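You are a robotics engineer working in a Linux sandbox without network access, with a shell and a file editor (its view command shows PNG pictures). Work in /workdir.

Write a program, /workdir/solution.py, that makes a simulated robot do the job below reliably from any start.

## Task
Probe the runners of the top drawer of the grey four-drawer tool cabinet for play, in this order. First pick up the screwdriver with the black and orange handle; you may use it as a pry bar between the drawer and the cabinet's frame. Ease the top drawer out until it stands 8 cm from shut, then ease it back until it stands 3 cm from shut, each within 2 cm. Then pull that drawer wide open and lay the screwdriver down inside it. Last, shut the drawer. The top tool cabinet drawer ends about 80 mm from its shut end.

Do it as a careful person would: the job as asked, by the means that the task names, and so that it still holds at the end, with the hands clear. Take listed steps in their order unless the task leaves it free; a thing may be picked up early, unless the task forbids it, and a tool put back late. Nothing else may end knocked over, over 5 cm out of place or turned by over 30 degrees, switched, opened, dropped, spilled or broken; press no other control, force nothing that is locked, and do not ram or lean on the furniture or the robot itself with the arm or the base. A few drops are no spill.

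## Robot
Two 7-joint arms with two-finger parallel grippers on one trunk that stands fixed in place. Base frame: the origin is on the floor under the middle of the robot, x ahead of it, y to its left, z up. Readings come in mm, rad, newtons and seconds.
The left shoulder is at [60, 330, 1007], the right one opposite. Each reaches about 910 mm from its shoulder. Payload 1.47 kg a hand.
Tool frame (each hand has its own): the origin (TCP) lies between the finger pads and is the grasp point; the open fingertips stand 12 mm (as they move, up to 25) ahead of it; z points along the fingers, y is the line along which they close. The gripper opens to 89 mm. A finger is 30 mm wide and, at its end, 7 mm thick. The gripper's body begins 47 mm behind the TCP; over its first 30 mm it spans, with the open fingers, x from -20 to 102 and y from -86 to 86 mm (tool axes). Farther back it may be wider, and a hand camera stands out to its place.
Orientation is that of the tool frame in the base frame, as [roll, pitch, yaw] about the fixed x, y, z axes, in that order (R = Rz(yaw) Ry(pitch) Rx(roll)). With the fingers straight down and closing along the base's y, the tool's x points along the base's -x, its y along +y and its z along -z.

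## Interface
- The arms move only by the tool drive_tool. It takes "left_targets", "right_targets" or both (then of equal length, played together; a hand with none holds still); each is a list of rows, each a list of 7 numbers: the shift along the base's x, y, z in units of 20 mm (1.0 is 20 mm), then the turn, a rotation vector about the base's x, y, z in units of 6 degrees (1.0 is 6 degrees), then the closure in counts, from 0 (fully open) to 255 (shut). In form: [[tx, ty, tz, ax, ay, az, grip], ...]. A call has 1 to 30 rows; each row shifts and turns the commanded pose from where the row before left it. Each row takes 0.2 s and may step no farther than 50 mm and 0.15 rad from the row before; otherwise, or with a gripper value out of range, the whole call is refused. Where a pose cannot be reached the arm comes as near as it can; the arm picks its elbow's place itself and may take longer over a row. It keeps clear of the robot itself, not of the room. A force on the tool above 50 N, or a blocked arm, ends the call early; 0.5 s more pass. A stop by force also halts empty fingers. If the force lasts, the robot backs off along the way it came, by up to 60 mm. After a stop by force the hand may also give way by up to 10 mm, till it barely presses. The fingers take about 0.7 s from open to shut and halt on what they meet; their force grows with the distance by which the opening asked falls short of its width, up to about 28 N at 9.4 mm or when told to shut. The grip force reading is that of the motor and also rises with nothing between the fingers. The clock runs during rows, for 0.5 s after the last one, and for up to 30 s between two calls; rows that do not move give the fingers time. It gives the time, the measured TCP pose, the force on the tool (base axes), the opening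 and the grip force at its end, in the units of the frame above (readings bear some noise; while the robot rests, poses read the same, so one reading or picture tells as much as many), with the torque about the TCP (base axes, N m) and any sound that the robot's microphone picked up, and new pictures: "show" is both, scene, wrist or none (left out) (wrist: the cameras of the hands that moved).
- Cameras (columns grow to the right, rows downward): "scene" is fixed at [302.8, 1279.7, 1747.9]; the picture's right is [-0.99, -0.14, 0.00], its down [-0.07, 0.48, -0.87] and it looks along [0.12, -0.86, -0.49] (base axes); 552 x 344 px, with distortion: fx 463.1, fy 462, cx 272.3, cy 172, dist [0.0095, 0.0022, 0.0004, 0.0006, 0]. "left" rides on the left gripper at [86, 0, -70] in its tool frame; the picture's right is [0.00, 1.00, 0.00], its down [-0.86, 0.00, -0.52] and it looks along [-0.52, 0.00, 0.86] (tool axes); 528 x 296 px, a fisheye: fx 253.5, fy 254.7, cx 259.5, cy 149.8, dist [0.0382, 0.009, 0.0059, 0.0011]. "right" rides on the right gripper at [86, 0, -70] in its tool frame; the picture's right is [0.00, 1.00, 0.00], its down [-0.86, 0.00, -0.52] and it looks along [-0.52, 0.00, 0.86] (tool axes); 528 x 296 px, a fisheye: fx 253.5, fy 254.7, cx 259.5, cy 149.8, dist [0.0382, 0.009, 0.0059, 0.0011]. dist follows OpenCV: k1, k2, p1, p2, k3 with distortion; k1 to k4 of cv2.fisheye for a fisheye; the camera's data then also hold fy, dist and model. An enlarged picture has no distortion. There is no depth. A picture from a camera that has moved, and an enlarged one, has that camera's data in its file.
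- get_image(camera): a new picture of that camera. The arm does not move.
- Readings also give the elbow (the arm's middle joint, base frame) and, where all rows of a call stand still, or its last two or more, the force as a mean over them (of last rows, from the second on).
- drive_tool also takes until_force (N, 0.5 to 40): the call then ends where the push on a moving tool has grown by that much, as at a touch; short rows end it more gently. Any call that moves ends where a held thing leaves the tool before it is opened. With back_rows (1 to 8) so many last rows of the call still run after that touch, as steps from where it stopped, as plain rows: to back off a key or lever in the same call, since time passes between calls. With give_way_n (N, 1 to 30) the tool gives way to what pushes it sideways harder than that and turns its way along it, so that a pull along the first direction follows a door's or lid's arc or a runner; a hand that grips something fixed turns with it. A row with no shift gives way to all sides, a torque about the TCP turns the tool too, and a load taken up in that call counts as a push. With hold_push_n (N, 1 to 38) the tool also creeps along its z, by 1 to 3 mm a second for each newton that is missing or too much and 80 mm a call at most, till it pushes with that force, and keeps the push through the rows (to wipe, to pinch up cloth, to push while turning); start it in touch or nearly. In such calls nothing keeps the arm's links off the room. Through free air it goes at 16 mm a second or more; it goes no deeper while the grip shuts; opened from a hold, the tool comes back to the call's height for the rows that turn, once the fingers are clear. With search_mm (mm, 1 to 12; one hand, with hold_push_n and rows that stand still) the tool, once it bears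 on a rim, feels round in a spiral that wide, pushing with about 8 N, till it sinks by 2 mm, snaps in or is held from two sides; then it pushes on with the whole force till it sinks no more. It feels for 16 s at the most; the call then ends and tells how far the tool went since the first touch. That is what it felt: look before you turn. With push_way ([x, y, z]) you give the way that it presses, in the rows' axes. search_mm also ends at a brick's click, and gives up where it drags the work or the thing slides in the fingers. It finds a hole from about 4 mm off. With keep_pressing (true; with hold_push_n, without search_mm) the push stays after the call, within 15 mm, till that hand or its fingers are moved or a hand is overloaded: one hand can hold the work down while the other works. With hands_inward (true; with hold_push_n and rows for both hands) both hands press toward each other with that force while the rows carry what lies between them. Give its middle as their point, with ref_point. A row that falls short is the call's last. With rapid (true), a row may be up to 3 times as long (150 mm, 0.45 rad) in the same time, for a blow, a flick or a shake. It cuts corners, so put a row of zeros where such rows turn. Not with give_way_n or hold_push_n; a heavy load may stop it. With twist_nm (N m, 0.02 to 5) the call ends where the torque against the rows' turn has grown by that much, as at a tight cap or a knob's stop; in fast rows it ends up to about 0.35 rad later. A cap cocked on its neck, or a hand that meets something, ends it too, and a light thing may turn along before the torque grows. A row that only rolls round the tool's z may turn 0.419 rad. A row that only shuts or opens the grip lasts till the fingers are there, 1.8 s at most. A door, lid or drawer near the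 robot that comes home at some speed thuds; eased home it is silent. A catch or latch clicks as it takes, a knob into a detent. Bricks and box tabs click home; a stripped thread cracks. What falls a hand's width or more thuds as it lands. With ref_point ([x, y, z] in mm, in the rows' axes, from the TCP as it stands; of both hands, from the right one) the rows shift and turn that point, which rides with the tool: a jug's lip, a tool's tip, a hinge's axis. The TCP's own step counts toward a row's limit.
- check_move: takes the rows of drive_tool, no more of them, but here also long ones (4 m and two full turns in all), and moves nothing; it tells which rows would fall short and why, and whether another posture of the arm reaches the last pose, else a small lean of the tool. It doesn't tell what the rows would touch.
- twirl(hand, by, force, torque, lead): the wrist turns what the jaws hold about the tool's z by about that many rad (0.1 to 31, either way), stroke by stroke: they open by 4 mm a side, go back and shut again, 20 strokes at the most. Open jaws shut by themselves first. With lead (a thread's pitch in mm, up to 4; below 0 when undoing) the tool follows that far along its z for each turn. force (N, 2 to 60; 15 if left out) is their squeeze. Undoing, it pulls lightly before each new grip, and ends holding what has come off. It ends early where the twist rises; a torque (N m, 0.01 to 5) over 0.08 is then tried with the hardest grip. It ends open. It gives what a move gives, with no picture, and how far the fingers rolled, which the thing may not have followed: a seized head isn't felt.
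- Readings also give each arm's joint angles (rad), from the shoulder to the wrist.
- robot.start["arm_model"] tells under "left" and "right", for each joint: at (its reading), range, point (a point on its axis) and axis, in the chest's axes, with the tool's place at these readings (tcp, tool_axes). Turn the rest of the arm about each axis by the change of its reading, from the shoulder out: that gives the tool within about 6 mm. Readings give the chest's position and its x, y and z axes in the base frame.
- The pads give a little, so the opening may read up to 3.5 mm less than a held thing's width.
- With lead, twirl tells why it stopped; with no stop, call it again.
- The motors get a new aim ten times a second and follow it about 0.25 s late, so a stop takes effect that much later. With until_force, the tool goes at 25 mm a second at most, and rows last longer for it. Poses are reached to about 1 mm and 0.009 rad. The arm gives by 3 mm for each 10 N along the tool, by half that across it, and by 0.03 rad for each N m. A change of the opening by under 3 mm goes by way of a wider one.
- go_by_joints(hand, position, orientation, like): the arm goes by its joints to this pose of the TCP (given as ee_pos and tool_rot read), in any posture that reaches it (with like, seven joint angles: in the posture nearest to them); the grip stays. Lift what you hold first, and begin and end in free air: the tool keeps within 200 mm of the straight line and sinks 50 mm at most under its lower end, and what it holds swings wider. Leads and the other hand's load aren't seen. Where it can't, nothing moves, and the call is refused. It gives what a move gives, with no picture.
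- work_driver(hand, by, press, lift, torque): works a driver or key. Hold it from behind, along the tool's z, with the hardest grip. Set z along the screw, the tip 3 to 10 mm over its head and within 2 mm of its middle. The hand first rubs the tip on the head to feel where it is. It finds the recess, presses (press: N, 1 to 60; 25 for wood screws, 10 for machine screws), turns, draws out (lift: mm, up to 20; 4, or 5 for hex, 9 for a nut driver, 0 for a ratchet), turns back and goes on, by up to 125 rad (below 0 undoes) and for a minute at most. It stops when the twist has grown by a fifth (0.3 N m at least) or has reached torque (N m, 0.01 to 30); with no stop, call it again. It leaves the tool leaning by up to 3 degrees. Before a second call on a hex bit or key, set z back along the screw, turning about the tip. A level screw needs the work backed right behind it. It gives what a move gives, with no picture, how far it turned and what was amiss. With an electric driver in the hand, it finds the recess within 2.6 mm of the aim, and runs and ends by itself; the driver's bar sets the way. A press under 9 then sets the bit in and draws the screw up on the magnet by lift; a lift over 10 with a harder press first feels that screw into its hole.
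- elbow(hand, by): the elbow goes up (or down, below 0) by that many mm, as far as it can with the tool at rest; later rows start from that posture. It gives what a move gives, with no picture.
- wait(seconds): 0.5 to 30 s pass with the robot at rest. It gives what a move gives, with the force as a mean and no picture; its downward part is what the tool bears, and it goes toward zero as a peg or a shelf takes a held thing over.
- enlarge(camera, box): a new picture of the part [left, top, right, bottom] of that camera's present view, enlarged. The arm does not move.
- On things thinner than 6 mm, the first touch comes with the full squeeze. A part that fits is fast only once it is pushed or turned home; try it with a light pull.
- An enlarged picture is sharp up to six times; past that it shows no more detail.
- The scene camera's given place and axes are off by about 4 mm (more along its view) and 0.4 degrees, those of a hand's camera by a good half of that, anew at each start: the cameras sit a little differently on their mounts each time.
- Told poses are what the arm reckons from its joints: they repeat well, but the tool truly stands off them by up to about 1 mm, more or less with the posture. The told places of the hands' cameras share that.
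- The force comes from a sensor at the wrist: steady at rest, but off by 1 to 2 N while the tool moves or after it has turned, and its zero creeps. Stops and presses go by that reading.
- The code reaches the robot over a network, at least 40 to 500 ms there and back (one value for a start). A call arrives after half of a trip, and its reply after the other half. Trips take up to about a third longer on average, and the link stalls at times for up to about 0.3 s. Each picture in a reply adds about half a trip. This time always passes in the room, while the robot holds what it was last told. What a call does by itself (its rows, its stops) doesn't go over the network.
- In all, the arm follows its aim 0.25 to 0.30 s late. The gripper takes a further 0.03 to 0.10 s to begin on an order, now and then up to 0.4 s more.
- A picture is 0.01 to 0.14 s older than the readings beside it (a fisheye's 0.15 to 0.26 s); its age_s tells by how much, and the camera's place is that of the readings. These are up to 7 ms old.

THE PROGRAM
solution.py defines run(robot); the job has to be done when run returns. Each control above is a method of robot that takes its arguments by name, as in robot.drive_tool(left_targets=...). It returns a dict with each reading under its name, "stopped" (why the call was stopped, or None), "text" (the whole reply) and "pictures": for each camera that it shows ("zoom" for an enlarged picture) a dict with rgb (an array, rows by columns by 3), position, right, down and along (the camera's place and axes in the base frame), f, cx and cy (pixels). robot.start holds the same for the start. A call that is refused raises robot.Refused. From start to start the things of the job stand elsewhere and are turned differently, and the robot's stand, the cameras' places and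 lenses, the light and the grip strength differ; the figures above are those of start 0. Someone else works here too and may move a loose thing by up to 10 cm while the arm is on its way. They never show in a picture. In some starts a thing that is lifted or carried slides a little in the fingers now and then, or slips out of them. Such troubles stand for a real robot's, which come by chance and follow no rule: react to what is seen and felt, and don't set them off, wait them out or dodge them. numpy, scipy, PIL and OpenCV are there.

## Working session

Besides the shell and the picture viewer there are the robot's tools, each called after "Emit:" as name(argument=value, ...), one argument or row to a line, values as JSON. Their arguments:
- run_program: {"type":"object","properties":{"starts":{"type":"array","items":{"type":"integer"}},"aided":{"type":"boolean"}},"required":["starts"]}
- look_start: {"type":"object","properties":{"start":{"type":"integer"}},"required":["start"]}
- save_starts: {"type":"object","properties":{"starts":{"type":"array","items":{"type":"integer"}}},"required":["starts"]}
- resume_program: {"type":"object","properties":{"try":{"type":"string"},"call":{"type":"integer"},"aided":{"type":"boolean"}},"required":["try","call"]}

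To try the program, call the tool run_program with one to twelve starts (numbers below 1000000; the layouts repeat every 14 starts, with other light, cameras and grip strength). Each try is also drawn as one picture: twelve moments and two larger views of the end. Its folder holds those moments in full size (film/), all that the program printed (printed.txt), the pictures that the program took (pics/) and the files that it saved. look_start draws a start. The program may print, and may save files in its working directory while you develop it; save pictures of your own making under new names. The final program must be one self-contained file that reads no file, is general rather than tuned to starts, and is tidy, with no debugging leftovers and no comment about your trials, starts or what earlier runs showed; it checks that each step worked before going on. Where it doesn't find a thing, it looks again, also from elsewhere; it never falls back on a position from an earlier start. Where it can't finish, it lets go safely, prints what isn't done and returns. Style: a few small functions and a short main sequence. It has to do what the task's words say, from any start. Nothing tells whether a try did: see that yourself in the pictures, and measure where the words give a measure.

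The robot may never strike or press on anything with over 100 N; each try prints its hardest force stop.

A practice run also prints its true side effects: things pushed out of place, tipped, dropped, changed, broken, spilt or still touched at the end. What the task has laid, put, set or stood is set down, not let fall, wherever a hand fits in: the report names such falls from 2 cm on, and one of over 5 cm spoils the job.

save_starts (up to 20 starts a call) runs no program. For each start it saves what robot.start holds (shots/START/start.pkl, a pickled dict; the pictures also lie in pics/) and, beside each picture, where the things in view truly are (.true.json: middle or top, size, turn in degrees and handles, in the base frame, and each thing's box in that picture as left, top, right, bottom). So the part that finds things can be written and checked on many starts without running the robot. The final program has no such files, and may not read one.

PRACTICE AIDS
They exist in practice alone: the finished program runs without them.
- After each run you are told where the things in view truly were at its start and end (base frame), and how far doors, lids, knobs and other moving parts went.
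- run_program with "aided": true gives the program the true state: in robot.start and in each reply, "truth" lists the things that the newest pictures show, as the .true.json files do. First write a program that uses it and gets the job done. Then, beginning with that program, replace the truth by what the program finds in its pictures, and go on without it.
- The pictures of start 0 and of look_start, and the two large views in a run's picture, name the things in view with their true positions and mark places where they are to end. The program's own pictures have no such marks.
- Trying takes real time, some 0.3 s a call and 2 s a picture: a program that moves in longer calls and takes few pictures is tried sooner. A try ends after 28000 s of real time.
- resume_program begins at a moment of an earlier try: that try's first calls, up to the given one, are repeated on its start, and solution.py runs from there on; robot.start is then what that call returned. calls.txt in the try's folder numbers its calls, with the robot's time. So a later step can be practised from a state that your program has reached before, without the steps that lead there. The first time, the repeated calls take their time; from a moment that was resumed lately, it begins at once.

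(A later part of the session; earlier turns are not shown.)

```bash
cd /workdir; tail -22 runs/011_start3/log.txt | cut -c1-420; echo; tail -48 runs/011_start13/log.txt | cut -c1-420
```

```text
9 aim_at_screwdriver/find_screwdriver/grip R t=15.4 p=[450.0, -350.2, 1219.6] F=[0.0, 0.3, 0.3] w=88.8/88.8 q=[-0.0, -0.2, -0.0, 1.5, 0.0, 1.8, -0.1]
10 aim_at_screwdriver/find_screwdriver/move R t=19.2 p=[641.7, -24.4, 1218.3] F=[-0.1, 0.3, 0.0] w=88.8/88.8 q=[0.3, 0.3, 0.3, 1.1, -0.3, 1.2, 0.3]
11 aim_at_screwdriver/find_screwdriver/look R TRUE tool [549.0, -2.0, 985.0] yaw 81.0 tilt 0 cz 985.0 TRUE drawer 0.0
   = see_screwdriver Screwdriver(centre=array([553.7,   2.8, 981. ]), heading=76.64367713061264)
12 pick_up/aim_at_screwdriver/grip R t=21.8 p=[641.6, -24.2, 1218.2] F=[-0.2, 0.0, 0.1] w=88.8/60.0 q=[0.3, 0.3, 0.3, 1.1, -0.3, 1.2, 0.3]
   = plan_grasp (array([553.7,   2.8, 993. ]), array([76.6,  0. ,  0. ]))
13 pick_up/aim_at_screwdriver/move R t=24.4 p=[553.6, 3.0, 1083.5] F=[-0.3, 0.1, 0.3] w=88.8/60.0 q=[0.3, 0.5, 0.5, 1.1, -0.2, 1.6, -0.6]
14 pick_up/aim_at_screwdriver/look R TRUE tool [549.0, -2.0, 985.0] yaw 81.0 tilt 0 cz 985.0 TRUE drawer 0.0
   = see_screwdriver Screwdriver(centre=array([546.7,  -5.4, 981. ]), heading=79.45940282257976)
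   = plan_grasp (array([546.7,  -5.4, 993. ]), array([79.5,  0. ,  0. ]))
15 pick_up/aim_at_screwdriver/move R t=26.2 p=[546.7, -4.7, 1081.6] F=[0.1, 0.2, 0.0] w=88.8/60.0 q=[0.3, 0.5, 0.5, 1.2, -0.2, 1.6, -0.7]
16 pick_up/aim_at_screwdriver/look R TRUE tool [549.0, -2.0, 985.0] yaw 81.0 tilt 0 cz 985.0 TRUE drawer 0.0
   = see_screwdriver Screwdriver(centre=array([547.5,  -4.7, 981. ]), heading=79.88304064483233)
17 pick_up R t=30.6 p=[547.1, -4.8, 1005.5] F=[0.0, -0.1, 0.0] w=88.8/60.0 q=[0.2, 0.4, 0.5, 1.4, -0.2, 1.3, -0.7]
18 pick_up R t=33.3 p=[547.4, -5.1, 990.7] F=[-0.3, -0.2, 0.6] w=88.8/60.0 q=[0.2, 0.4, 0.5, 1.5, -0.2, 1.3, -0.7] STOP touch
19 pick_up R t=34.1 p=[547.1, -5.1, 995.5] F=[0.1, -0.1, 0.2] w=88.8/60.0 q=[0.2, 0.4, 0.5, 1.4, -0.2, 1.3, -0.7]
20 pick_up/grip R t=35.4 p=[547.4, -5.2, 995.8] F=[-0.3, -0.3, 0.8] w=88.8/33.5 q=[0.2, 0.4, 0.5, 1.4, -0.2, 1.3, -0.7]
21 pick_up/move R t=37.4 p=[546.9, -3.3, 1082.1] F=[0.3, 0.0, -0.9] w=88.8/33.5 q=[0.3, 0.5, 0.5, 1.1, -0.2, 1.6, -0.7]
22 pick_up/move R t=39.3 p=[606.9, -4.6, 1082.7] F=[0.0, 0.0, -0.7] w=88.8/33.5 q=[0.5, 0.9, 0.4, 0.4, -0.3, 1.9, -0.8] [right hand out of reach, approached as far as the arm can: row 5 (row 5: the arm is stretched; short by 15.0 mm and 0.0 rad)]
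23 let_go R t=42.7 p=[607.6, -4.1, 1025.0] F=[0.1, -0.3, 0.8] w=88.8/33.5 q=[0.3, 0.7, 0.4, 1.0, -0.3, 1.5, -0.7] STOP touch
24 let_go/grip R t=43.7 p=[607.5, -4.0, 1024.7] F=[-0.2, -0.1, 0.1] w=88.8/49.5 q=[0.3, 0.7, 0.4, 1.0, -0.3, 1.5, -0.7]
25 let_go R t=44.8 p=[607.8, -4.2, 1084.9] F=[-0.1, -0.2, 0.2] w=88.8/49.5 q=[0.5, 0.9, 0.4, 0.4, -0.3, 1.9, -0.8] [right hand out of reach, approached as far as the arm can: row 2 (row 2: the arm is stretched; short by 7.0 mm and 0.0 rad)]

68 slide_drawer/leave_pull/move L t=141.0 p=[90.3, 114.8, 1091.4] F=[0.4, 0.4, 0.1] w=67.7/34.0 q=[1.9, -0.4, 0.6, 2.6, -0.9, 2.1, -2.4]
69 slide_drawer/leave_pull/move L t=143.3 p=[259.2, 116.2, 1091.2] F=[0.4, 0.4, -0.1] w=67.7/34.0 q=[1.7, -0.8, 0.1, 2.9, -1.4, 1.7, -2.6]
70 slide_drawer/move L t=147.8 p=[210.1, 149.8, 1230.7] F=[0.1, 3.5, -1.6] w=67.7/34.0 q=[1.4, -0.7, -0.3, 1.8, -0.2, 2.0, -2.0]
71 slide_drawer/look L TRUE tool [705.0, -74.0, 1037.0] yaw 179.0 tilt 1 cz 1036.0 TRUE drawer 347.9
   = see_opening 350.0
72 lay_in_drawer/look L TRUE tool [705.0, -74.0, 1037.0] yaw 179.0 tilt 1 cz 1036.0 TRUE drawer 347.9
73 lay_in_drawer/move L t=151.1 p=[330.8, 329.9, 1229.2] F=[0.1, 3.5, -2.2] w=67.7/34.0 q=[1.4, -0.8, -0.6, 1.7, -0.5, 2.1, -2.4]
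   = plan_laying (array([426.8, 358.3, 800.7]), array([ 50.1,   0.1, -50. ]))
74 lay_in_drawer/move R t=156.6 p=[427.9, 357.2, 1052.7] F=[0.4, -0.2, -0.6] w=67.7/34.0 q=[0.9, 0.6, 0.3, 1.4, -0.8, 0.4, 0.8]
   in hand, expected [ 433.8  364.2 1045. ]
75 lay_in_drawer/look R TRUE tool [432.0, 362.0, 1037.0] yaw -127.0 tilt 1 cz 1036.0 TRUE drawer 347.9
   = see_screwdriver None
76 lay_in_drawer/set_down/move R t=160.8 p=[426.5, 358.4, 845.1] F=[0.5, 0.1, -1.2] w=67.7/34.0 q=[1.2, 0.9, -0.2, 1.4, -1.1, 0.0, 1.3]
77 lay_in_drawer/set_down R t=165.0 p=[426.8, 359.0, 813.5] F=[0.2, -0.1, -0.7] w=67.7/34.0 q=[1.2, 1.0, -0.3, 1.4, -1.1, -0.0, 1.4] STOP touch
78 lay_in_drawer/set_down R t=167.1 p=[427.1, 358.5, 813.4] F=[-0.2, -0.5, 0.3] w=67.7/34.0 q=[1.2, 1.0, -0.3, 1.4, -1.1, -0.1, 1.4] STOP touch
   = set_down False
79 lay_in_drawer/move R t=170.3 p=[426.5, 358.4, 1052.3] F=[0.2, 0.1, -0.3] w=67.7/34.0 q=[0.9, 0.6, 0.2, 1.4, -0.7, 0.4, 0.7]
   = plan_laying (array([426.8, 358.3, 800.7]), array([ 50.1,   0.1, -50. ]))
   in hand, expected [ 432.4  365.4 1044.6]
80 lay_in_drawer/look R TRUE tool [430.0, 363.0, 1037.0] yaw -128.0 tilt 0 cz 1038.0 TRUE drawer 347.9
   = see_screwdriver None
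81 lay_in_drawer/set_down/move R t=174.8 p=[426.8, 358.7, 845.4] F=[0.0, 0.0, -1.0] w=67.7/34.0 q=[1.2, 0.9, -0.2, 1.4, -1.1, 0.0, 1.3]
82 lay_in_drawer/set_down R t=179.1 p=[427.1, 358.8, 813.6] F=[-0.2, -0.2, 0.1] w=67.7/34.0 q=[1.2, 1.0, -0.3, 1.4, -1.1, -0.0, 1.4] STOP touch
83 lay_in_drawer/set_down R t=181.1 p=[426.9, 358.5, 813.6] F=[-0.2, -0.7, 0.4] w=67.7/34.0 q=[1.3, 1.0, -0.4, 1.4, -1.1, -0.1, 1.5] STOP touch
   = set_down False
84 lay_in_drawer/move R t=184.1 p=[426.6, 358.3, 1051.6] F=[0.3, -0.5, -1.4] w=67.7/33.7 q=[0.9, 0.6, 0.2, 1.4, -0.7, 0.4, 0.7]
   = plan_laying (array([426.8, 358.3, 800.7]), array([ 50.1,   0.1, -50. ]))
   in hand, expected [ 432.5  365.3 1043.9]
85 lay_in_drawer/look R TRUE tool [430.0, 363.0, 1036.0] yaw -128.0 tilt 1 cz 1037.0 TRUE drawer 347.9
   = see_screwdriver None
86 lay_in_drawer/set_down/move R t=188.5 p=[426.4, 359.6, 846.4] F=[-0.1, -0.1, -0.8] w=67.7/33.7 q=[1.2, 0.9, -0.2, 1.4, -1.1, 0.0, 1.3]
87 lay_in_drawer/set_down R t=192.8 p=[426.7, 359.2, 813.5] F=[-0.1, 0.4, 0.3] w=67.7/33.7 q=[1.2, 1.0, -0.4, 1.4, -1.1, -0.1, 1.5] STOP touch
88 lay_in_drawer/set_down R t=194.8 p=[426.6, 358.9, 813.4] F=[-0.3, 0.1, 0.6] w=67.7/33.7 q=[1.2, 1.0, -0.4, 1.4, -1.1, -0.1, 1.5] STOP touch
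   = set_down False
89 lay_in_drawer/move R t=197.8 p=[426.8, 357.6, 1051.5] F=[0.0, -0.3, -1.2] w=67.7/33.7 q=[0.9, 0.6, 0.2, 1.4, -0.7, 0.4, 0.7]
   = plan_laying (array([426.8, 358.3, 800.7]), array([ 50.1,   0.1, -50. ]))
   in hand, expected [ 432.7  364.6 1043.8]
90 lay_in_drawer/look R TRUE tool [431.0, 363.0, 1036.0] yaw -128.0 tilt 1 cz 1038.0 TRUE drawer 347.9
   = see_screwdriver None
91 lay_in_drawer/set_down/move R t=202.3 p=[426.7, 358.9, 846.7] F=[0.0, -0.6, -1.0] w=67.7/33.7 q=[1.2, 0.9, -0.2, 1.4, -1.1, 0.0, 1.3]
92 lay_in_drawer/set_down R t=206.7 p=[427.2, 359.0, 813.4] F=[0.2, -0.2, 0.1] w=67.7/33.7 q=[1.2, 1.0, -0.3, 1.4, -1.1, -0.1, 1.4] STOP touch
93 lay_in_drawer/set_down R t=208.7 p=[427.0, 358.6, 813.4] F=[-0.4, -0.7, 0.9] w=67.7/33.7 q=[1.3, 1.0, -0.4, 1.4, -1.1, -0.1, 1.4] STOP touch
   = set_down False
94 lay_in_drawer/move R t=211.8 p=[426.0, 358.4, 1051.4] F=[-0.4, 0.1, -1.2] w=67.7/33.7 q=[0.9, 0.6, 0.2, 1.4, -0.7, 0.4, 0.7]
95 let_go R t=218.7 p=[426.4, 359.2, 905.2] F=[-0.3, 0.0, -1.0] w=67.7/33.7 q=[1.1, 0.8, -0.1, 1.5, -1.0, 0.1, 1.1]
96 let_go R t=223.9 p=[426.4, 359.6, 813.4] F=[0.0, -0.2, 0.9] w=67.7/33.7 q=[1.2, 1.0, -0.4, 1.4, -1.1, -0.1, 1.4] STOP touch
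97 let_go/grip R t=225.1 p=[426.1, 358.8, 813.4] F=[0.2, 0.4, 0.3] w=67.7/49.6 q=[1.3, 1.0, -0.4, 1.4, -1.1, -0.1, 1.4]
98 let_go R t=226.8 p=[425.4, 358.3, 913.2] F=[-0.3, 0.3, 0.0] w=67.7/49.6 q=[1.1, 0.7, -0.0, 1.5, -1.0, 0.1, 1.1]
```

```bash
cd /workdir && for s in 5 9; do echo == $s; grep -v "slide_drawer\|find_cabinet" runs/011_start$s/log.txt | sed 's/ q=\[[^]]*\]//' | cut -c1-330; done
```

```text
== 5
1 get_ready/move R t=3.6 p=[449.7, -349.0, 1219.7] F=[-0.1, -0.1, 0.1] w=88.7/88.7
2 _run_module_as_main/get_ready R t=7.8 p=[449.9, -349.3, 1219.9] F=[0.1, 1.2, -0.2] w=88.7/88.7
   = see_cabinet (array([478. , 207.2, 939. ]), -0.5999999999999999, 0.7587138496133893)
9 aim_at_screwdriver/find_screwdriver/grip R t=14.8 p=[449.8, -349.2, 1219.9] F=[0.2, 1.3, -0.2] w=88.7/88.7
10 aim_at_screwdriver/find_screwdriver/move R t=18.6 p=[645.3, -25.1, 1219.8] F=[0.2, 1.3, -0.2] w=88.7/88.7
11 aim_at_screwdriver/find_screwdriver/look R TRUE tool [698.0, -75.0, 985.0] yaw -13.0 tilt 0 cz 985.0 TRUE drawer 0.0
   = see_screwdriver Screwdriver(centre=array([705.5, -74.2, 983. ]), heading=-12.76686221596093)
12 pick_up/aim_at_screwdriver/grip R t=21.3 p=[645.4, -25.2, 1218.5] F=[0.1, 1.2, -0.1] w=88.7/59.9
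   = plan_grasp (array([701.5, -73.3, 994.3]), array([-12.8,   0. , -20. ]))
13 pick_up/aim_at_screwdriver/move R t=23.0 p=[676.6, -66.2, 1082.7] F=[-0.4, 1.7, 0.9] w=88.7/59.9
14 pick_up/aim_at_screwdriver/move R t=23.8 p=[676.9, -68.3, 1078.0] F=[0.0, 1.3, -0.1] w=88.7/59.9
15 pick_up/aim_at_screwdriver/look R TRUE tool [698.0, -75.0, 985.0] yaw -13.0 tilt 0 cz 985.0 TRUE drawer 0.0
   = see_screwdriver Screwdriver(centre=array([700.7, -75.6, 983. ]), heading=-13.193258520385355)
16 pick_up R t=28.1 p=[695.8, -74.9, 1005.7] F=[0.0, 0.1, 0.3] w=88.7/59.9
17 pick_up R t=30.5 p=[696.2, -74.9, 996.2] F=[-0.2, -0.3, 0.6] w=88.7/59.9 STOP touch
18 pick_up R t=31.3 p=[695.8, -74.9, 1000.6] F=[0.1, 0.0, -0.3] w=88.7/59.9
19 pick_up/grip R t=32.8 p=[695.7, -73.7, 1003.9] F=[-1.0, 0.6, 3.0] w=88.7/5.9
20 pick_up/grip R t=34.0 p=[696.1, -75.1, 1000.6] F=[0.1, 0.0, -0.1] w=88.7/59.6
21 pick_up/move R t=35.9 p=[671.2, -67.8, 1080.6] F=[-0.1, -0.1, -0.3] w=88.7/59.6
22 pick_up/move R t=37.2 p=[671.6, -25.9, 1080.9] F=[0.1, -0.2, -0.1] w=88.7/59.6
23 aim_at_screwdriver/find_screwdriver/grip R t=38.4 p=[671.5, -25.9, 1080.5] F=[0.0, -0.2, -0.1] w=88.7/88.7
24 aim_at_screwdriver/find_screwdriver/move R t=40.1 p=[645.1, -23.4, 1218.0] F=[0.0, 0.2, -0.4] w=88.7/88.7
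25 aim_at_screwdriver/find_screwdriver/look R TRUE tool [614.0, -47.0, 985.0] yaw -16.0 tilt 22 cz 985.0 TRUE drawer 0.0
   = see_screwdriver Screwdriver(centre=array([621. , -46.3, 983. ]), heading=-14.939297848442159)
26 pick_up/aim_at_screwdriver/grip R t=42.0 p=[645.9, -23.9, 1218.5] F=[0.0, -0.2, -0.2] w=88.7/59.6
   = plan_grasp (array([620. , -46.1, 995. ]), array([-14.9,   0. ,  -5. ]))
27 pick_up/aim_at_screwdriver/move R t=43.8 p=[613.3, -43.9, 1085.2] F=[-0.1, 0.0, 0.0] w=88.7/59.6
28 pick_up/aim_at_screwdriver/look R TRUE tool [614.0, -47.0, 985.0] yaw -16.0 tilt 22 cz 985.0 TRUE drawer 0.0
   = see_screwdriver Screwdriver(centre=array([613.2, -46.7, 983. ]), heading=-15.042331263723355)
29 pick_up R t=48.2 p=[611.4, -47.4, 1006.8] F=[-0.1, 0.0, 0.2] w=88.7/59.6
30 pick_up R t=50.8 p=[612.1, -47.3, 993.6] F=[-0.1, -0.4, 0.8] w=88.7/59.6 STOP touch
31 pick_up R t=51.6 p=[611.7, -47.0, 998.6] F=[0.0, 0.1, -0.2] w=88.7/59.6
32 pick_up/grip R t=53.5 p=[611.7, -46.9, 998.7] F=[0.2, -0.1, 0.1] w=88.7/33.7
33 pick_up/move R t=55.5 p=[605.7, -45.6, 1083.4] F=[0.0, 0.0, -1.3] w=88.7/33.1
34 pick_up/move R t=56.7 p=[626.4, -24.2, 1084.9] F=[0.2, -0.1, -0.5] w=88.7/33.1
   = see_opening 75.0
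   = see_opening 28.0
   = see_opening 346.0
73 lay_in_drawer/look L TRUE tool [628.0, -25.0, 1071.0] yaw -16.0 tilt 20 cz 1070.0 TRUE drawer 345.5
74 lay_in_drawer/move L t=137.3 p=[330.3, 329.7, 1229.3] F=[-2.2, -1.7, 3.3] w=68.4/33.1
   = plan_laying (array([317.8,  31.8, 807. ]), array([80. , -0.1, -5. ]))
75 lay_in_drawer/move R t=141.1 p=[318.3, 31.7, 1053.4] F=[0.1, -0.5, -0.8] w=68.4/33.1
   in hand, expected [ 318.5   32.7 1041.4]
76 lay_in_drawer/look R TRUE tool [319.0, 34.0, 1040.0] yaw 79.0 tilt 20 cz 1040.0 TRUE drawer 345.5
   = see_screwdriver Screwdriver(centre=array([ 319.4,   28.8, 1036.4]), heading=79.49653321096199)
77 lay_in_drawer/set_down/move R t=144.7 p=[317.3, 32.0, 852.5] F=[0.3, -0.3, -1.0] w=68.4/33.1
78 lay_in_drawer/set_down R t=149.0 p=[318.3, 31.3, 811.7] F=[-0.4, -0.2, 0.9] w=68.4/33.1 STOP touch
79 lay_in_drawer/set_down/grip R t=150.1 p=[317.6, 32.1, 811.9] F=[-0.1, 0.1, 0.3] w=68.4/50.0
   = set_down True
80 lay_in_drawer/move R t=153.1 p=[317.9, 31.5, 1055.1] F=[-0.3, 0.0, 0.1] w=68.4/50.0
81 lay_in_drawer/look R TRUE tool [319.0, 33.0, 798.0] yaw 79.0 tilt 22 cz 799.0 TRUE drawer 345.5
   = see_screwdriver Screwdriver(centre=array([320.6,  37.5, 795. ]), heading=80.29347834826771)
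82 lay_in_drawer/move R t=156.9 p=[450.6, -349.1, 1219.7] F=[-0.2, 0.8, 0.2] w=68.4/50.0
   = see_opening 0.0
== 9
1 get_ready/move R t=2.5 p=[449.3, -350.1, 1219.5] F=[0.2, -0.2, -0.1] w=88.8/88.8
2 _run_module_as_main/get_ready R t=6.8 p=[450.5, -349.8, 1220.2] F=[7.2, 0.4, -1.4] w=88.8/88.8
   = see_cabinet (array([476. , 100.6, 939. ]), -0.19999999999999996, 0.664290009185549)
9 aim_at_screwdriver/find_screwdriver/grip R t=14.2 p=[450.3, -349.9, 1220.2] F=[7.1, 0.4, -1.6] w=88.8/88.8
10 aim_at_screwdriver/find_screwdriver/move R t=16.7 p=[644.2, -130.3, 1220.0] F=[6.0, 0.3, -1.3] w=88.8/88.8
11 aim_at_screwdriver/find_screwdriver/look R TRUE tool [744.0, -213.0, 985.0] yaw 172.0 tilt 0 cz 985.0 TRUE drawer 0.0
   = see_screwdriver Screwdriver(centre=array([ 740.5, -208.2,  983. ]), heading=170.6032629775594)
12 pick_up/aim_at_screwdriver/grip R t=18.9 p=[645.7, -130.1, 1219.2] F=[6.1, 0.2, -1.3] w=88.8/59.9
   = plan_grasp (array([ 737.4, -207.7,  994.6]), array([ -9.4,   0. , -15. ]))
13 pick_up/aim_at_screwdriver/move R t=21.0 p=[717.7, -205.0, 1081.3] F=[7.2, 0.4, -2.0] w=88.8/59.9
14 pick_up/aim_at_screwdriver/look R TRUE tool [744.0, -213.0, 985.0] yaw 172.0 tilt 0 cz 985.0 TRUE drawer 0.0
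   = see_screwdriver Screwdriver(centre=array([ 737. , -207.9,  983. ]), heading=171.8083123592037)
15 pick_up R t=25.7 p=[733.5, -206.7, 1005.8] F=[-0.2, -0.1, -0.1] w=88.8/59.9
16 pick_up R t=28.3 p=[733.8, -205.9, 994.3] F=[-0.5, -0.4, 1.0] w=88.8/59.9 STOP touch
17 pick_up R t=29.2 p=[733.4, -206.1, 999.9] F=[0.0, 0.0, -0.1] w=88.8/59.9
18 pick_up/grip R t=30.6 p=[733.4, -206.1, 999.5] F=[0.0, 0.0, 0.0] w=88.8/0.0
19 pick_up/grip R t=31.9 p=[733.4, -206.1, 999.5] F=[0.1, -0.1, 0.0] w=88.8/59.9
20 pick_up/move R t=34.0 p=[715.2, -205.3, 1082.6] F=[-0.1, -0.1, -0.1] w=88.8/59.9
21 pick_up/move R t=35.8 p=[695.2, -130.3, 1081.3] F=[0.1, -0.4, 0.0] w=88.8/59.9
22 aim_at_screwdriver/find_screwdriver/grip R t=36.9 p=[695.1, -129.8, 1081.4] F=[0.0, -0.1, -0.3] w=88.8/88.8
23 aim_at_screwdriver/find_screwdriver/move R t=38.8 p=[644.8, -130.5, 1219.1] F=[-1.0, -0.2, 0.4] w=88.8/88.8
24 aim_at_screwdriver/find_screwdriver/look R TRUE tool [824.0, -169.0, 985.0] yaw 169.0 tilt 0 cz 985.0 TRUE drawer 0.0
   = see_screwdriver Screwdriver(centre=array([ 821.5, -165.5,  983. ]), heading=167.9024100051387)
25 pick_up/aim_at_screwdriver/grip R t=41.0 p=[645.0, -130.3, 1219.2] F=[-0.6, -0.3, 0.1] w=88.8/59.9
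   = plan_grasp (array([ 815.6, -164.3,  993.4]), array([-12.1,   0. , -30. ]))
26 pick_up/aim_at_screwdriver/move R t=43.0 p=[778.2, -156.5, 1072.9] F=[-0.1, -0.2, -0.7] w=88.8/59.9
27 pick_up/aim_at_screwdriver/look R TRUE tool [824.0, -169.0, 985.0] yaw 169.0 tilt 0 cz 985.0 TRUE drawer 0.0
   = see_screwdriver Screwdriver(centre=array([ 820.4, -164.9,  983. ]), heading=168.15835328444277)
28 pick_up R t=47.6 p=[815.6, -164.4, 1005.9] F=[0.0, 0.0, 0.3] w=88.8/59.9
29 pick_up R t=50.2 p=[815.3, -164.0, 995.6] F=[-0.1, -0.2, 0.9] w=88.8/59.9 STOP touch
30 pick_up R t=51.1 p=[814.9, -164.2, 1000.6] F=[0.0, 0.2, -0.2] w=88.8/59.9
31 pick_up/grip R t=52.5 p=[815.0, -164.4, 1001.0] F=[0.0, 0.0, -0.2] w=88.8/32.9
32 pick_up/move R t=54.4 p=[778.8, -155.5, 1072.3] F=[0.3, 0.0, -1.5] w=88.8/32.9
33 pick_up/move R t=56.3 p=[695.2, -130.6, 1073.1] F=[0.1, -0.1, -0.8] w=88.8/32.9
   = see_opening 75.0
   = see_opening 28.0
   = see_opening 345.0
72 lay_in_drawer/look L TRUE tool [704.0, -132.0, 1057.0] yaw 170.0 tilt 6 cz 1057.0 TRUE drawer 345.8
73 lay_in_drawer/move L t=138.7 p=[329.3, 330.2, 1230.0] F=[0.5, 3.7, 1.4] w=67.7/32.9
   = plan_laying (array([379. , 258.9, 805.4]), array([ 20.1,   0.2, -29.5]))
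74 lay_in_drawer/move R t=143.9 p=[378.0, 260.1, 1054.1] F=[-0.1, -0.5, -0.9] w=67.7/32.9
   in hand, expected [ 383.6  262.1 1043.7]
75 lay_in_drawer/look R TRUE tool [386.0, 263.0, 1038.0] yaw -158.0 tilt 6 cz 1038.0 TRUE drawer 345.8
   = see_screwdriver Screwdriver(centre=array([ 382.7,  264.9, 1038.7]), heading=-157.60345647969888)
76 lay_in_drawer/set_down/move R t=147.7 p=[379.6, 258.7, 850.6] F=[-0.5, -0.3, -0.8] w=67.7/32.9
77 lay_in_drawer/set_down R t=152.0 p=[379.5, 258.7, 814.3] F=[-0.1, -0.5, -0.1] w=67.7/32.9 STOP touch
78 lay_in_drawer/set_down/grip R t=153.2 p=[379.6, 258.8, 814.3] F=[0.2, 0.1, 0.0] w=67.7/49.6
   = set_down True
79 lay_in_drawer/move R t=156.1 p=[377.8, 258.5, 1054.1] F=[0.2, -0.1, -0.4] w=67.7/49.6
80 lay_in_drawer/look R TRUE tool [388.0, 261.0, 798.0] yaw -158.0 tilt 0 cz 799.0 TRUE drawer 345.8
   = see_screwdriver Screwdriver(centre=array([383.4, 263. , 795. ]), heading=-158.18572357159448)
81 lay_in_drawer/move R t=161.4 p=[450.4, -349.4, 1220.4] F=[1.0, 0.1, 0.2] w=67.7/49.6
   = see_opening 0.0
```

```bash
cd /workdir && head -48 runs/011_start13/log.txt | grep -v "slide_drawer\|find_cabinet" | cut -c1-260; ls runs/011_start13/pics/*right.png; for s in 0 1 2 4 6 7 8 10; do echo == $s; grep  "plan_\|see_cab\|see_scr\|STOP\|in hand\|R TRUE\|pick_up/grip" runs/011_start$s/log.txt | sed 's/ q=\[[^]]*\]//' | cut -c1-170; done
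```

```text
1 get_ready/move R t=2.0 p=[450.5, -350.1, 1220.1] F=[0.4, -0.2, 0.2] w=88.8/88.8 q=[-1.0, -0.2, 0.7, 1.5, 0.2, 1.8, 2.9]
2 _run_module_as_main/get_ready R t=6.4 p=[450.2, -350.1, 1220.2] F=[-0.1, -0.1, -3.4] w=88.8/88.8 q=[-0.1, -0.2, 0.1, 1.5, 0.0, 1.8, -0.1]
   = see_cabinet (array([479. , 157.2, 937. ]), -0.19999999999999996, 0.7624389880367889)
9 aim_at_screwdriver/find_screwdriver/grip R t=15.1 p=[450.1, -350.3, 1220.2] F=[0.5, 0.1, -3.6] w=88.8/88.8 q=[-0.1, -0.2, 0.1, 1.5, 0.0, 1.8, -0.1]
10 aim_at_screwdriver/find_screwdriver/move R t=18.2 p=[647.9, -72.8, 1217.8] F=[1.3, -0.1, -2.9] w=88.8/88.8 q=[0.2, 0.2, 0.3, 1.2, -0.2, 1.2, 0.3]
11 aim_at_screwdriver/find_screwdriver/look R TRUE tool [812.0, -142.0, 985.0] yaw 178.0 tilt 0 cz 985.0 TRUE drawer 0.0
   = see_screwdriver Screwdriver(centre=array([ 816.7, -142.6,  981. ]), heading=176.04714934258368)
12 pick_up/aim_at_screwdriver/grip R t=20.5 p=[648.0, -72.9, 1216.8] F=[1.1, 0.3, -3.4] w=88.8/59.9 q=[0.2, 0.2, 0.3, 1.2, -0.2, 1.2, 0.2]
   = plan_grasp (array([ 810.7, -142.2,  991.4]), array([ -4.,   0., -30.]))
13 pick_up/aim_at_screwdriver/move R t=22.8 p=[772.9, -139.1, 1070.9] F=[1.2, 0.1, -3.7] w=88.8/59.9 q=[0.2, 0.6, 0.2, 1.1, -0.4, 1.0, 0.5]
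14 pick_up/aim_at_screwdriver/look R TRUE tool [812.0, -142.0, 985.0] yaw 178.0 tilt 0 cz 985.0 TRUE drawer 0.0
   = see_screwdriver Screwdriver(centre=array([ 811. , -140.8,  981. ]), heading=177.21510587645338)
15 pick_up R t=27.5 p=[804.8, -141.4, 1003.9] F=[0.2, 0.2, 0.0] w=88.8/59.9 q=[0.2, 0.7, 0.2, 1.1, -0.4, 0.9, 0.5]
16 pick_up R t=29.9 p=[804.7, -140.9, 996.0] F=[-0.3, -0.3, 0.9] w=88.8/59.9 q=[0.2, 0.7, 0.2, 1.1, -0.4, 0.8, 0.5] STOP touch
17 pick_up R t=31.0 p=[805.1, -140.9, 1000.7] F=[0.0, -0.1, 0.3] w=88.8/59.9 q=[0.2, 0.7, 0.2, 1.1, -0.4, 0.8, 0.5]
18 pick_up/grip R t=32.7 p=[804.6, -140.5, 1003.0] F=[-0.9, 0.3, 2.8] w=88.8/5.9 q=[0.2, 0.7, 0.2, 1.1, -0.4, 0.9, 0.5]
19 pick_up/grip R t=34.5 p=[804.5, -141.2, 1000.7] F=[-0.1, -0.2, -0.2] w=88.8/59.6 q=[0.2, 0.7, 0.2, 1.1, -0.4, 0.9, 0.5]
20 pick_up/move R t=36.6 p=[767.4, -136.7, 1070.0] F=[-0.1, -0.4, -0.3] w=88.8/59.6 q=[0.2, 0.6, 0.2, 1.2, -0.4, 1.0, 0.5]
21 pick_up/move R t=38.8 p=[698.3, -74.6, 1071.2] F=[-0.1, -0.2, 0.0] w=88.8/59.6 q=[0.3, 0.4, 0.2, 1.4, -0.4, 0.9, 0.7]
22 aim_at_screwdriver/find_screwdriver/grip R t=40.1 p=[698.6, -74.8, 1071.2] F=[0.0, -0.5, -0.1] w=88.8/88.4 q=[0.3, 0.4, 0.2, 1.4, -0.4, 0.9, 0.7]
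23 aim_at_screwdriver/find_screwdriver/move R t=42.0 p=[647.9, -73.0, 1216.2] F=[0.1, -0.2, -0.1] w=88.8/88.4 q=[0.2, 0.2, 0.3, 1.2, -0.2, 1.1, 0.2]
24 aim_at_screwdriver/find_screwdriver/look R TRUE tool [891.0, -137.0, 985.0] yaw 179.0 tilt 0 cz 985.0 TRUE drawer 0.0
   = see_screwdriver Screwdriver(centre=array([ 896.9, -138. ,  981. ]), heading=175.72293565929584)
25 pick_up/aim_at_screwdriver/grip R t=44.4 p=[647.9, -72.8, 1216.6] F=[0.2, -0.1, 0.1] w=88.8/59.6 q=[0.2, 0.2, 0.3, 1.2, -0.2, 1.1, 0.2]
   = plan_grasp (array([ 887.7, -137.3,  988.7]), array([ -4.3,   0. , -50. ]))
26 pick_up/aim_at_screwdriver/move R t=47.0 p=[830.5, -132.6, 1051.7] F=[0.1, -0.3, 0.0] w=88.8/59.6 q=[0.3, 0.6, -0.0, 1.3, -0.6, 0.5, 0.8]
27 pick_up/aim_at_screwdriver/look R TRUE tool [891.0, -137.0, 985.0] yaw 179.0 tilt 0 cz 985.0 TRUE drawer 0.0
   = see_screwdriver Screwdriver(centre=array([ 894.7, -136.3,  981. ]), heading=178.07140697079492)
28 pick_up R t=52.0 p=[885.2, -136.1, 1001.4] F=[-0.1, 0.0, 0.1] w=88.8/59.6 q=[0.3, 0.9, -0.0, 0.9, -0.5, 0.5, 0.7]
29 pick_up R t=54.4 p=[884.7, -135.8, 995.1] F=[0.4, -0.1, 0.9] w=88.8/59.6 q=[0.3, 0.9, -0.0, 0.9, -0.5, 0.5, 0.7] STOP touch
30 pick_up R t=55.4 p=[885.0, -136.4, 1000.3] F=[0.2, -0.3, 0.0] w=88.8/59.6 q=[0.3, 0.9, -0.0, 0.9, -0.5, 0.5, 0.7]
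31 pick_up/grip R t=57.4 p=[885.0, -136.3, 1000.0] F=[0.5, -0.2, 0.4] w=88.8/34.0 q=[0.3, 0.9, -0.0, 0.9, -0.5, 0.5, 0.7]
32 pick_up/move R t=59.7 p=[827.6, -131.2, 1052.0] F=[0.2, -0.2, -0.9] w=88.8/34.0 q=[0.3, 0.6, -0.1, 1.3, -0.6, 0.5, 0.8]
33 pick_up/move R t=62.4 p=[698.2, -73.8, 1052.0] F=[0.1, 0.1, -0.5] w=88.8/34.0 q=[0.6, 0.3, -0.2, 1.8, -0.9, 0.4, 1.2]
runs/011_start13/pics/000_right.png
runs/011_start13/pics/014_right.png
runs/011_start13/pics/017_right.png
runs/011_start13/pics/030_right.png
runs/011_start13/pics/034_right.png
runs/011_start13/pics/097_right.png
runs/011_start13/pics/104_right.png
runs/011_start13/pics/110_right.png
runs/011_start13/pics/116_right.png
== 0
   = see_cabinet (array([475. , 199.4, 940. ]), 0.0, 0.6900873076125572)
11 aim_at_screwdriver/find_screwdriver/look R TRUE tool [827.0, -66.0, 985.0] yaw -164.0 tilt 0 cz 985.0 TRUE drawer 0.0
   = see_screwdriver Screwdriver(centre=array([822.4, -66.1, 984. ]), heading=-165.19481086158447)
   = plan_grasp (array([815.7, -67.9, 993.8]), array([ 14.8,   0. , -35. ]))
14 pick_up/aim_at_screwdriver/look R TRUE tool [827.0, -66.0, 985.0] yaw -164.0 tilt 0 cz 985.0 TRUE drawer 0.0
   = see_screwdriver Screwdriver(centre=array([820.4, -68.6, 984. ]), heading=-164.27925644520508)
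16 pick_up R t=26.2 p=[814.1, -69.4, 995.3] F=[0.1, 0.0, 0.4] w=88.7/59.9 STOP touch
18 pick_up/grip R t=28.8 p=[813.8, -69.0, 1000.4] F=[-0.1, 0.0, -0.3] w=88.7/33.1
24 slide_drawer/take_pull L t=44.6 p=[491.0, 115.0, 928.1] F=[-1.3, 0.3, -0.1] w=68.0/33.1 STOP touch
   = plan_laying (array([348.5, 346.5, 805.8]), array([ 89.8,  -0.3, -34.9]))
   in hand, expected [ 348.8  353.5 1045.3]
62 lay_in_drawer/look R TRUE tool [348.0, 361.0, 1040.0] yaw -88.0 tilt 3 cz 1039.0 TRUE drawer 345.1
   = see_screwdriver Screwdriver(centre=array([ 347.6,  356.7, 1040.3]), heading=-88.26085299448066)
64 lay_in_drawer/set_down R t=123.8 p=[348.0, 347.5, 813.5] F=[-0.2, -0.5, 0.6] w=67.7/33.1 STOP touch
67 lay_in_drawer/look R TRUE tool [349.0, 361.0, 798.0] yaw -88.0 tilt 0 cz 799.0 TRUE drawer 345.1
   = see_screwdriver Screwdriver(centre=array([347.9, 355. , 796. ]), heading=-88.36800338476709)
== 1
   = see_cabinet (array([478. , 103.7, 939. ]), -0.19999999999999996, 0.6728615066248844)
11 aim_at_screwdriver/find_screwdriver/look R TRUE tool [706.0, -124.0, 985.0] yaw -34.0 tilt 0 cz 985.0 TRUE drawer 0.0
   = see_screwdriver Screwdriver(centre=array([ 707.2, -123.2,  983. ]), heading=-34.80359287848109)
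   = plan_grasp (array([ 703.9, -120.9,  994.3]), array([-34.8,   0. , -20. ]))
14 pick_up/aim_at_screwdriver/look R TRUE tool [706.0, -124.0, 985.0] yaw -34.0 tilt 0 cz 985.0 TRUE drawer 0.0
   = see_screwdriver Screwdriver(centre=array([ 707.2, -119.2,  983. ]), heading=-34.29880759388346)
16 pick_up R t=30.0 p=[703.8, -117.0, 995.0] F=[-0.3, 0.0, 0.8] w=88.8/60.1 STOP touch
18 pick_up/grip R t=32.1 p=[703.5, -117.3, 1000.2] F=[0.2, -0.1, -0.2] w=88.8/34.4
23 slide_drawer/take_pull L t=46.1 p=[490.5, 115.7, 927.3] F=[-1.7, 0.0, 0.4] w=68.0/34.0 STOP touch
   = plan_laying (array([324.8, -71.8, 806.3]), array([ -0. ,  -0.1, -20.2]))
   in hand, expected [ 329.3  -71.7 1042.1]
61 lay_in_drawer/look R TRUE tool [332.0, -72.0, 1038.0] yaw -1.0 tilt 1 cz 1038.0 TRUE drawer 349.1
   = see_screwdriver Screwdriver(centre=array([ 328.7,  -61.9, 1037.1]), heading=171.40539052019312)
63 lay_in_drawer/set_down R t=127.6 p=[325.7, -71.6, 814.4] F=[-0.4, -0.5, 0.6] w=68.5/33.2 STOP touch
66 lay_in_drawer/look R TRUE tool [332.0, -71.0, 798.0] yaw -1.0 tilt 0 cz 799.0 TRUE drawer 349.1
   = see_screwdriver Screwdriver(centre=array([331. , -67.6, 795. ]), heading=-0.736570983906449)
76 slide_drawer L t=157.9 p=[483.2, 116.9, 931.2] F=[-2.5, 2.8, -0.3] w=23.1/50.4 [heard: click] STOP touch
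== 2
   = see_cabinet (array([474. , 147.9, 938. ]), 0.0, 0.7400609898127954)
11 aim_at_screwdriver/find_screwdriver/look R TRUE tool [732.0, -87.0, 985.0] yaw -4.0 tilt 0 cz 985.0 TRUE drawer 0.0
   = see_screwdriver Screwdriver(centre=array([734. , -81.5, 982. ]), heading=-4.195118158664543)
   = plan_grasp (array([729.9, -81.2, 993.3]), array([ -4.2,   0. , -20. ]))
14 pick_up/aim_at_screwdriver/look R TRUE tool [732.0, -87.0, 985.0] yaw -4.0 tilt 0 cz 985.0 TRUE drawer 0.0
   = see_screwdriver Screwdriver(centre=array([730.1, -81.8, 982. ]), heading=-4.292053707420856)
16 pick_up R t=25.1 p=[725.2, -81.3, 994.9] F=[-0.1, -0.1, 0.6] w=88.7/60.0 STOP touch
18 pick_up/grip R t=27.2 p=[725.1, -81.3, 999.9] F=[0.1, -0.6, -0.2] w=88.7/34.3
24 slide_drawer/take_pull L t=41.7 p=[490.5, 114.4, 926.0] F=[-2.1, 0.2, 1.0] w=68.0/34.3 STOP touch
   = plan_laying (array([320.1, -28.1, 805.2]), array([ -0. ,  -0. , -20.5]))
   in hand, expected [ 324.4  -29.  1040.6]
62 lay_in_drawer/look R TRUE tool [327.0, -29.0, 1037.0] yaw -1.0 tilt 3 cz 1035.0 TRUE drawer 343.8
   = see_screwdriver Screwdriver(centre=array([ 322.5,  -24.9, 1035.6]), heading=-1.3724464417879187)
64 lay_in_drawer/set_down R t=120.2 p=[319.8, -27.3, 813.4] F=[-0.4, -0.6, 1.3] w=67.7/33.7 STOP touch
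67 lay_in_drawer/look R TRUE tool [327.0, -27.0, 798.0] yaw -1.0 tilt 0 cz 799.0 TRUE drawer 343.7
   = see_screwdriver Screwdriver(centre=array([327.1, -22.4, 794. ]), heading=-1.0933014621641666)
== 4
   = see_cabinet (array([528. , 151.5, 936. ]), 0.20000000000000018, 0.7886322034552521)
11 aim_at_screwdriver/find_screwdriver/look R TRUE tool [681.0, -109.0, 985.0] yaw 160.0 tilt 0 cz 985.0 TRUE drawer 0.0
   = see_screwdriver Screwdriver(centre=array([ 674.7, -104.8,  980. ]), heading=158.95606650784546)
   = plan_grasp (array([ 672.7, -104.1,  991.8]), array([-21.,   0., -10.]))
14 pick_up/aim_at_screwdriver/look R TRUE tool [681.0, -109.0, 985.0] yaw 160.0 tilt 0 cz 985.0 TRUE drawer 0.0
   = see_screwdriver Screwdriver(centre=array([ 673.9, -103.9,  980. ]), heading=159.3509849962869)
16 pick_up R t=31.5 p=[671.7, -103.8, 993.2] F=[-0.4, -0.2, 0.7] w=88.8/60.0 STOP touch
18 pick_up/grip R t=34.3 p=[671.5, -104.5, 998.2] F=[-0.2, 0.2, -0.1] w=88.8/33.6
24 slide_drawer/take_pull L t=49.9 p=[541.1, 115.4, 924.5] F=[-1.0, 0.1, 0.1] w=68.0/32.8 STOP touch
   = plan_laying (array([379.7,  -8.4, 803.8]), array([ 40. ,   0.1, -10.1]))
   in hand, expected [ 380.8   -6.7 1039.3]
62 lay_in_drawer/look R TRUE tool [387.0, -2.0, 1038.0] yaw -139.0 tilt 6 cz 1038.0 TRUE drawer 359.5
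   = see_screwdriver Screwdriver(centre=array([ 376.4,   -6.9, 1034.3]), heading=-140.17698341668142)
64 lay_in_drawer/set_down R t=135.6 p=[379.7, -7.5, 812.3] F=[0.0, 0.2, 0.2] w=67.5/32.0 STOP touch
67 lay_in_drawer/look R TRUE tool [389.0, -3.0, 798.0] yaw -140.0 tilt 0 cz 799.0 TRUE drawer 359.5
   = see_screwdriver Screwdriver(centre=array([381.7,  -4.3, 792. ]), heading=-140.391009056805)
== 6
   = see_cabinet (array([475. , 104.6, 937. ]), -0.19999999999999996, 0.7031546050232348)
11 aim_at_screwdriver/find_screwdriver/look R TRUE tool [584.0, -224.0, 985.0] yaw 71.0 tilt 0 cz 985.0 TRUE drawer 0.0
   = see_screwdriver Screwdriver(centre=array([ 586.2, -222.7,  981. ]), heading=69.943708815411)
   = plan_grasp (array([ 586.2, -222.7,  993. ]), array([69.9,  0. ,  0. ]))
14 pick_up/aim_at_screwdriver/look R TRUE tool [584.0, -224.0, 985.0] yaw 71.0 tilt 0 cz 985.0 TRUE drawer 0.0
   = see_screwdriver Screwdriver(centre=array([ 581.8, -224.5,  981. ]), heading=70.23954567641941)
16 pick_up R t=26.3 p=[582.6, -224.5, 991.2] F=[-0.1, -0.1, 0.6] w=88.9/59.8 STOP touch
18 pick_up/grip R t=28.8 p=[582.3, -224.7, 996.4] F=[-0.4, -0.3, 2.1] w=88.9/33.6
24 slide_drawer/take_pull L t=44.5 p=[490.6, 114.9, 925.3] F=[-1.4, 0.2, 0.6] w=67.9/33.6 STOP touch
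   = plan_laying (array([313.2, -88.8, 805. ]), array([80. , -0.1,  0. ]))
   in hand, expected [ 312.9  -89.6 1039.8]
62 lay_in_drawer/look R TRUE tool [313.0, -88.0, 1040.0] yaw 80.0 tilt 1 cz 1040.0 TRUE drawer 343.9
   = see_screwdriver Screwdriver(centre=array([ 313.9,  -76.5, 1056.9]), heading=79.18119947269759)
64 lay_in_drawer/set_down R t=122.4 p=[313.0, -88.5, 810.5] F=[-0.2, -0.2, 0.3] w=67.9/33.2 STOP touch
67 lay_in_drawer/look R TRUE tool [313.0, -87.0, 798.0] yaw 80.0 tilt 0 cz 799.0 TRUE drawer 343.9
   = see_screwdriver Screwdriver(centre=array([312.3, -83.1, 793. ]), heading=79.34561402144949)
== 7
   = see_cabinet (array([478. , 200.3, 939. ]), 0.0, 0.7750465302546298)
11 aim_at_screwdriver/find_screwdriver/look R TRUE tool [573.0, -130.0, 985.0] yaw 77.0 tilt 0 cz 985.0 TRUE drawer 0.0
   = see_screwdriver Screwdriver(centre=array([ 568.6, -133.2,  983. ]), heading=74.70948475361803)
   = plan_grasp (array([ 568.6, -133.2,  995. ]), array([74.7,  0. ,  0. ]))
14 pick_up/aim_at_screwdriver/look R TRUE tool [573.0, -130.0, 985.0] yaw 77.0 tilt 0 cz 985.0 TRUE drawer 0.0
   = see_screwdriver Screwdriver(centre=array([ 571.2, -133.7,  983. ]), heading=75.11450703408795)
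16 pick_up R t=36.6 p=[570.9, -133.1, 990.9] F=[-0.2, -0.2, 0.8] w=88.8/60.0 STOP touch
18 pick_up/grip R t=39.9 p=[570.9, -133.2, 996.2] F=[-0.2, -0.4, 2.4] w=88.8/33.3
24 slide_drawer/take_pull L t=57.9 p=[490.5, 114.8, 927.9] F=[-1.4, 0.3, 0.4] w=68.0/33.3 STOP touch
   = plan_laying (array([306.1,  12.3, 807. ]), array([80. ,  0.1, -0.2]))
   in hand, expected [ 306.1   11.9 1042.6]
62 lay_in_drawer/look R TRUE tool [306.0, 16.0, 1043.0] yaw 80.0 tilt 3 cz 1043.0 TRUE drawer 348.6
   = see_screwdriver Screwdriver(centre=array([ 306.7,   22.4, 1062.3]), heading=79.6992861792874)
64 lay_in_drawer/set_down R t=154.9 p=[306.1, 12.3, 810.3] F=[-0.3, -0.4, -0.1] w=67.5/32.8 STOP touch
67 lay_in_drawer/look R TRUE tool [306.0, 16.0, 798.0] yaw 80.0 tilt 0 cz 799.0 TRUE drawer 348.6
   = see_screwdriver Screwdriver(centre=array([305.1,  15.4, 795. ]), heading=79.56660658801985)
== 8
   = see_cabinet (array([472. , 154.3, 938. ]), -0.3999999999999999, 0.7368602337615843)
11 aim_at_screwdriver/find_screwdriver/look R TRUE tool [689.0, -176.0, 985.0] yaw 6.0 tilt 0 cz 985.0 TRUE drawer 0.0
   = see_screwdriver Screwdriver(centre=array([ 696.4, -177.4,  982. ]), heading=7.103543266351613)
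   = plan_grasp (array([ 694.4, -177.7,  993.8]), array([  7.1,   0. , -10. ]))
14 pick_up/aim_at_screwdriver/look R TRUE tool [689.0, -176.0, 985.0] yaw 6.0 tilt 0 cz 985.0 TRUE drawer 0.0
   = see_screwdriver Screwdriver(centre=array([ 688.8, -176.2,  982. ]), heading=6.2100157279104184)
16 pick_up R t=28.6 p=[686.2, -175.8, 992.2] F=[-0.3, -0.6, 1.2] w=88.8/60.0 STOP touch
18 pick_up/grip R t=31.4 p=[686.0, -175.5, 997.5] F=[0.0, -0.2, 0.0] w=88.8/33.5
24 slide_drawer/take_pull L t=48.0 p=[490.5, 114.7, 926.3] F=[-1.2, 0.1, -0.1] w=68.0/33.5 STOP touch
   = plan_laying (array([311.3, -14.6, 805.8]), array([ 0. ,  0. , -9.9]))
   in hand, expected [ 312.4  -14.7 1040.2]
62 lay_in_drawer/look R TRUE tool [314.0, -15.0, 1039.0] yaw 0.0 tilt 2 cz 1039.0 TRUE drawer 341.0
   = see_screwdriver Screwdriver(centre=array([ 318.3,  -15.2, 1053.6]), heading=-0.20708252614093095)
64 lay_in_drawer/set_down R t=133.6 p=[312.1, -14.9, 811.6] F=[-0.2, 0.0, 0.2] w=68.0/33.2 STOP touch
67 lay_in_drawer/look R TRUE tool [315.0, -15.0, 798.0] yaw 0.0 tilt 0 cz 799.0 TRUE drawer 341.0
   = see_screwdriver Screwdriver(centre=array([317.9, -14.4, 794. ]), heading=-0.07848607539809842)
77 slide_drawer L t=164.3 p=[484.3, 117.6, 932.1] F=[-2.4, 1.0, 0.0] w=23.2/50.0 [heard: click] STOP touch
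== 10
   = see_cabinet (array([480.,  99., 937.]), -0.19999999999999996, 0.7398222196236821)
11 aim_at_screwdriver/find_screwdriver/look R TRUE tool [737.0, -227.0, 985.0] yaw 4.0 tilt 0 cz 985.0 TRUE drawer 0.0
   = see_screwdriver Screwdriver(centre=array([ 743.9, -225.3,  981. ]), heading=4.149567152931947)
   = plan_grasp (array([ 740.8, -225.5,  992.6]), array([  4.1,   0. , -15. ]))
14 pick_up/aim_at_screwdriver/look R TRUE tool [737.0, -227.0, 985.0] yaw 4.0 tilt 0 cz 985.0 TRUE drawer 0.0
   = see_screwdriver Screwdriver(centre=array([ 738.9, -226.9,  981. ]), heading=3.123637037434674)
16 pick_up R t=29.9 p=[735.6, -227.2, 994.3] F=[-0.3, -0.1, 0.7] w=88.7/60.1 STOP touch
18 pick_up/grip R t=32.1 p=[735.7, -227.3, 999.0] F=[-0.2, 0.0, -0.1] w=88.7/33.5
24 slide_drawer/take_pull L t=47.9 p=[490.4, 115.4, 924.1] F=[-1.3, 0.0, 0.6] w=67.9/33.5 STOP touch
   = plan_laying (array([313.2, -70.5, 804.6]), array([  0.1,   0.2, -15. ]))
   in hand, expected [ 316.   -70.5 1040.3]
62 lay_in_drawer/look R TRUE tool [314.0, -70.0, 1039.0] yaw 0.0 tilt 2 cz 1038.0 TRUE drawer 351.7
   = see_screwdriver Screwdriver(centre=array([ 312.5,  -69.9, 1035.3]), heading=-0.47638138334990926)
64 lay_in_drawer/set_down R t=129.7 p=[313.0, -70.0, 812.7] F=[-0.7, -0.3, 0.2] w=68.5/33.2 STOP touch
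67 lay_in_drawer/look R TRUE tool [314.0, -69.0, 798.0] yaw 0.0 tilt 0 cz 799.0 TRUE drawer 351.7
   = see_screwdriver Screwdriver(centre=array([317.6, -68.6, 793. ]), heading=-0.08719319974006262)
77 slide_drawer L t=159.6 p=[483.3, 117.1, 932.3] F=[0.8, -0.9, 0.5] w=23.2/49.9 [heard: click] STOP touch
```

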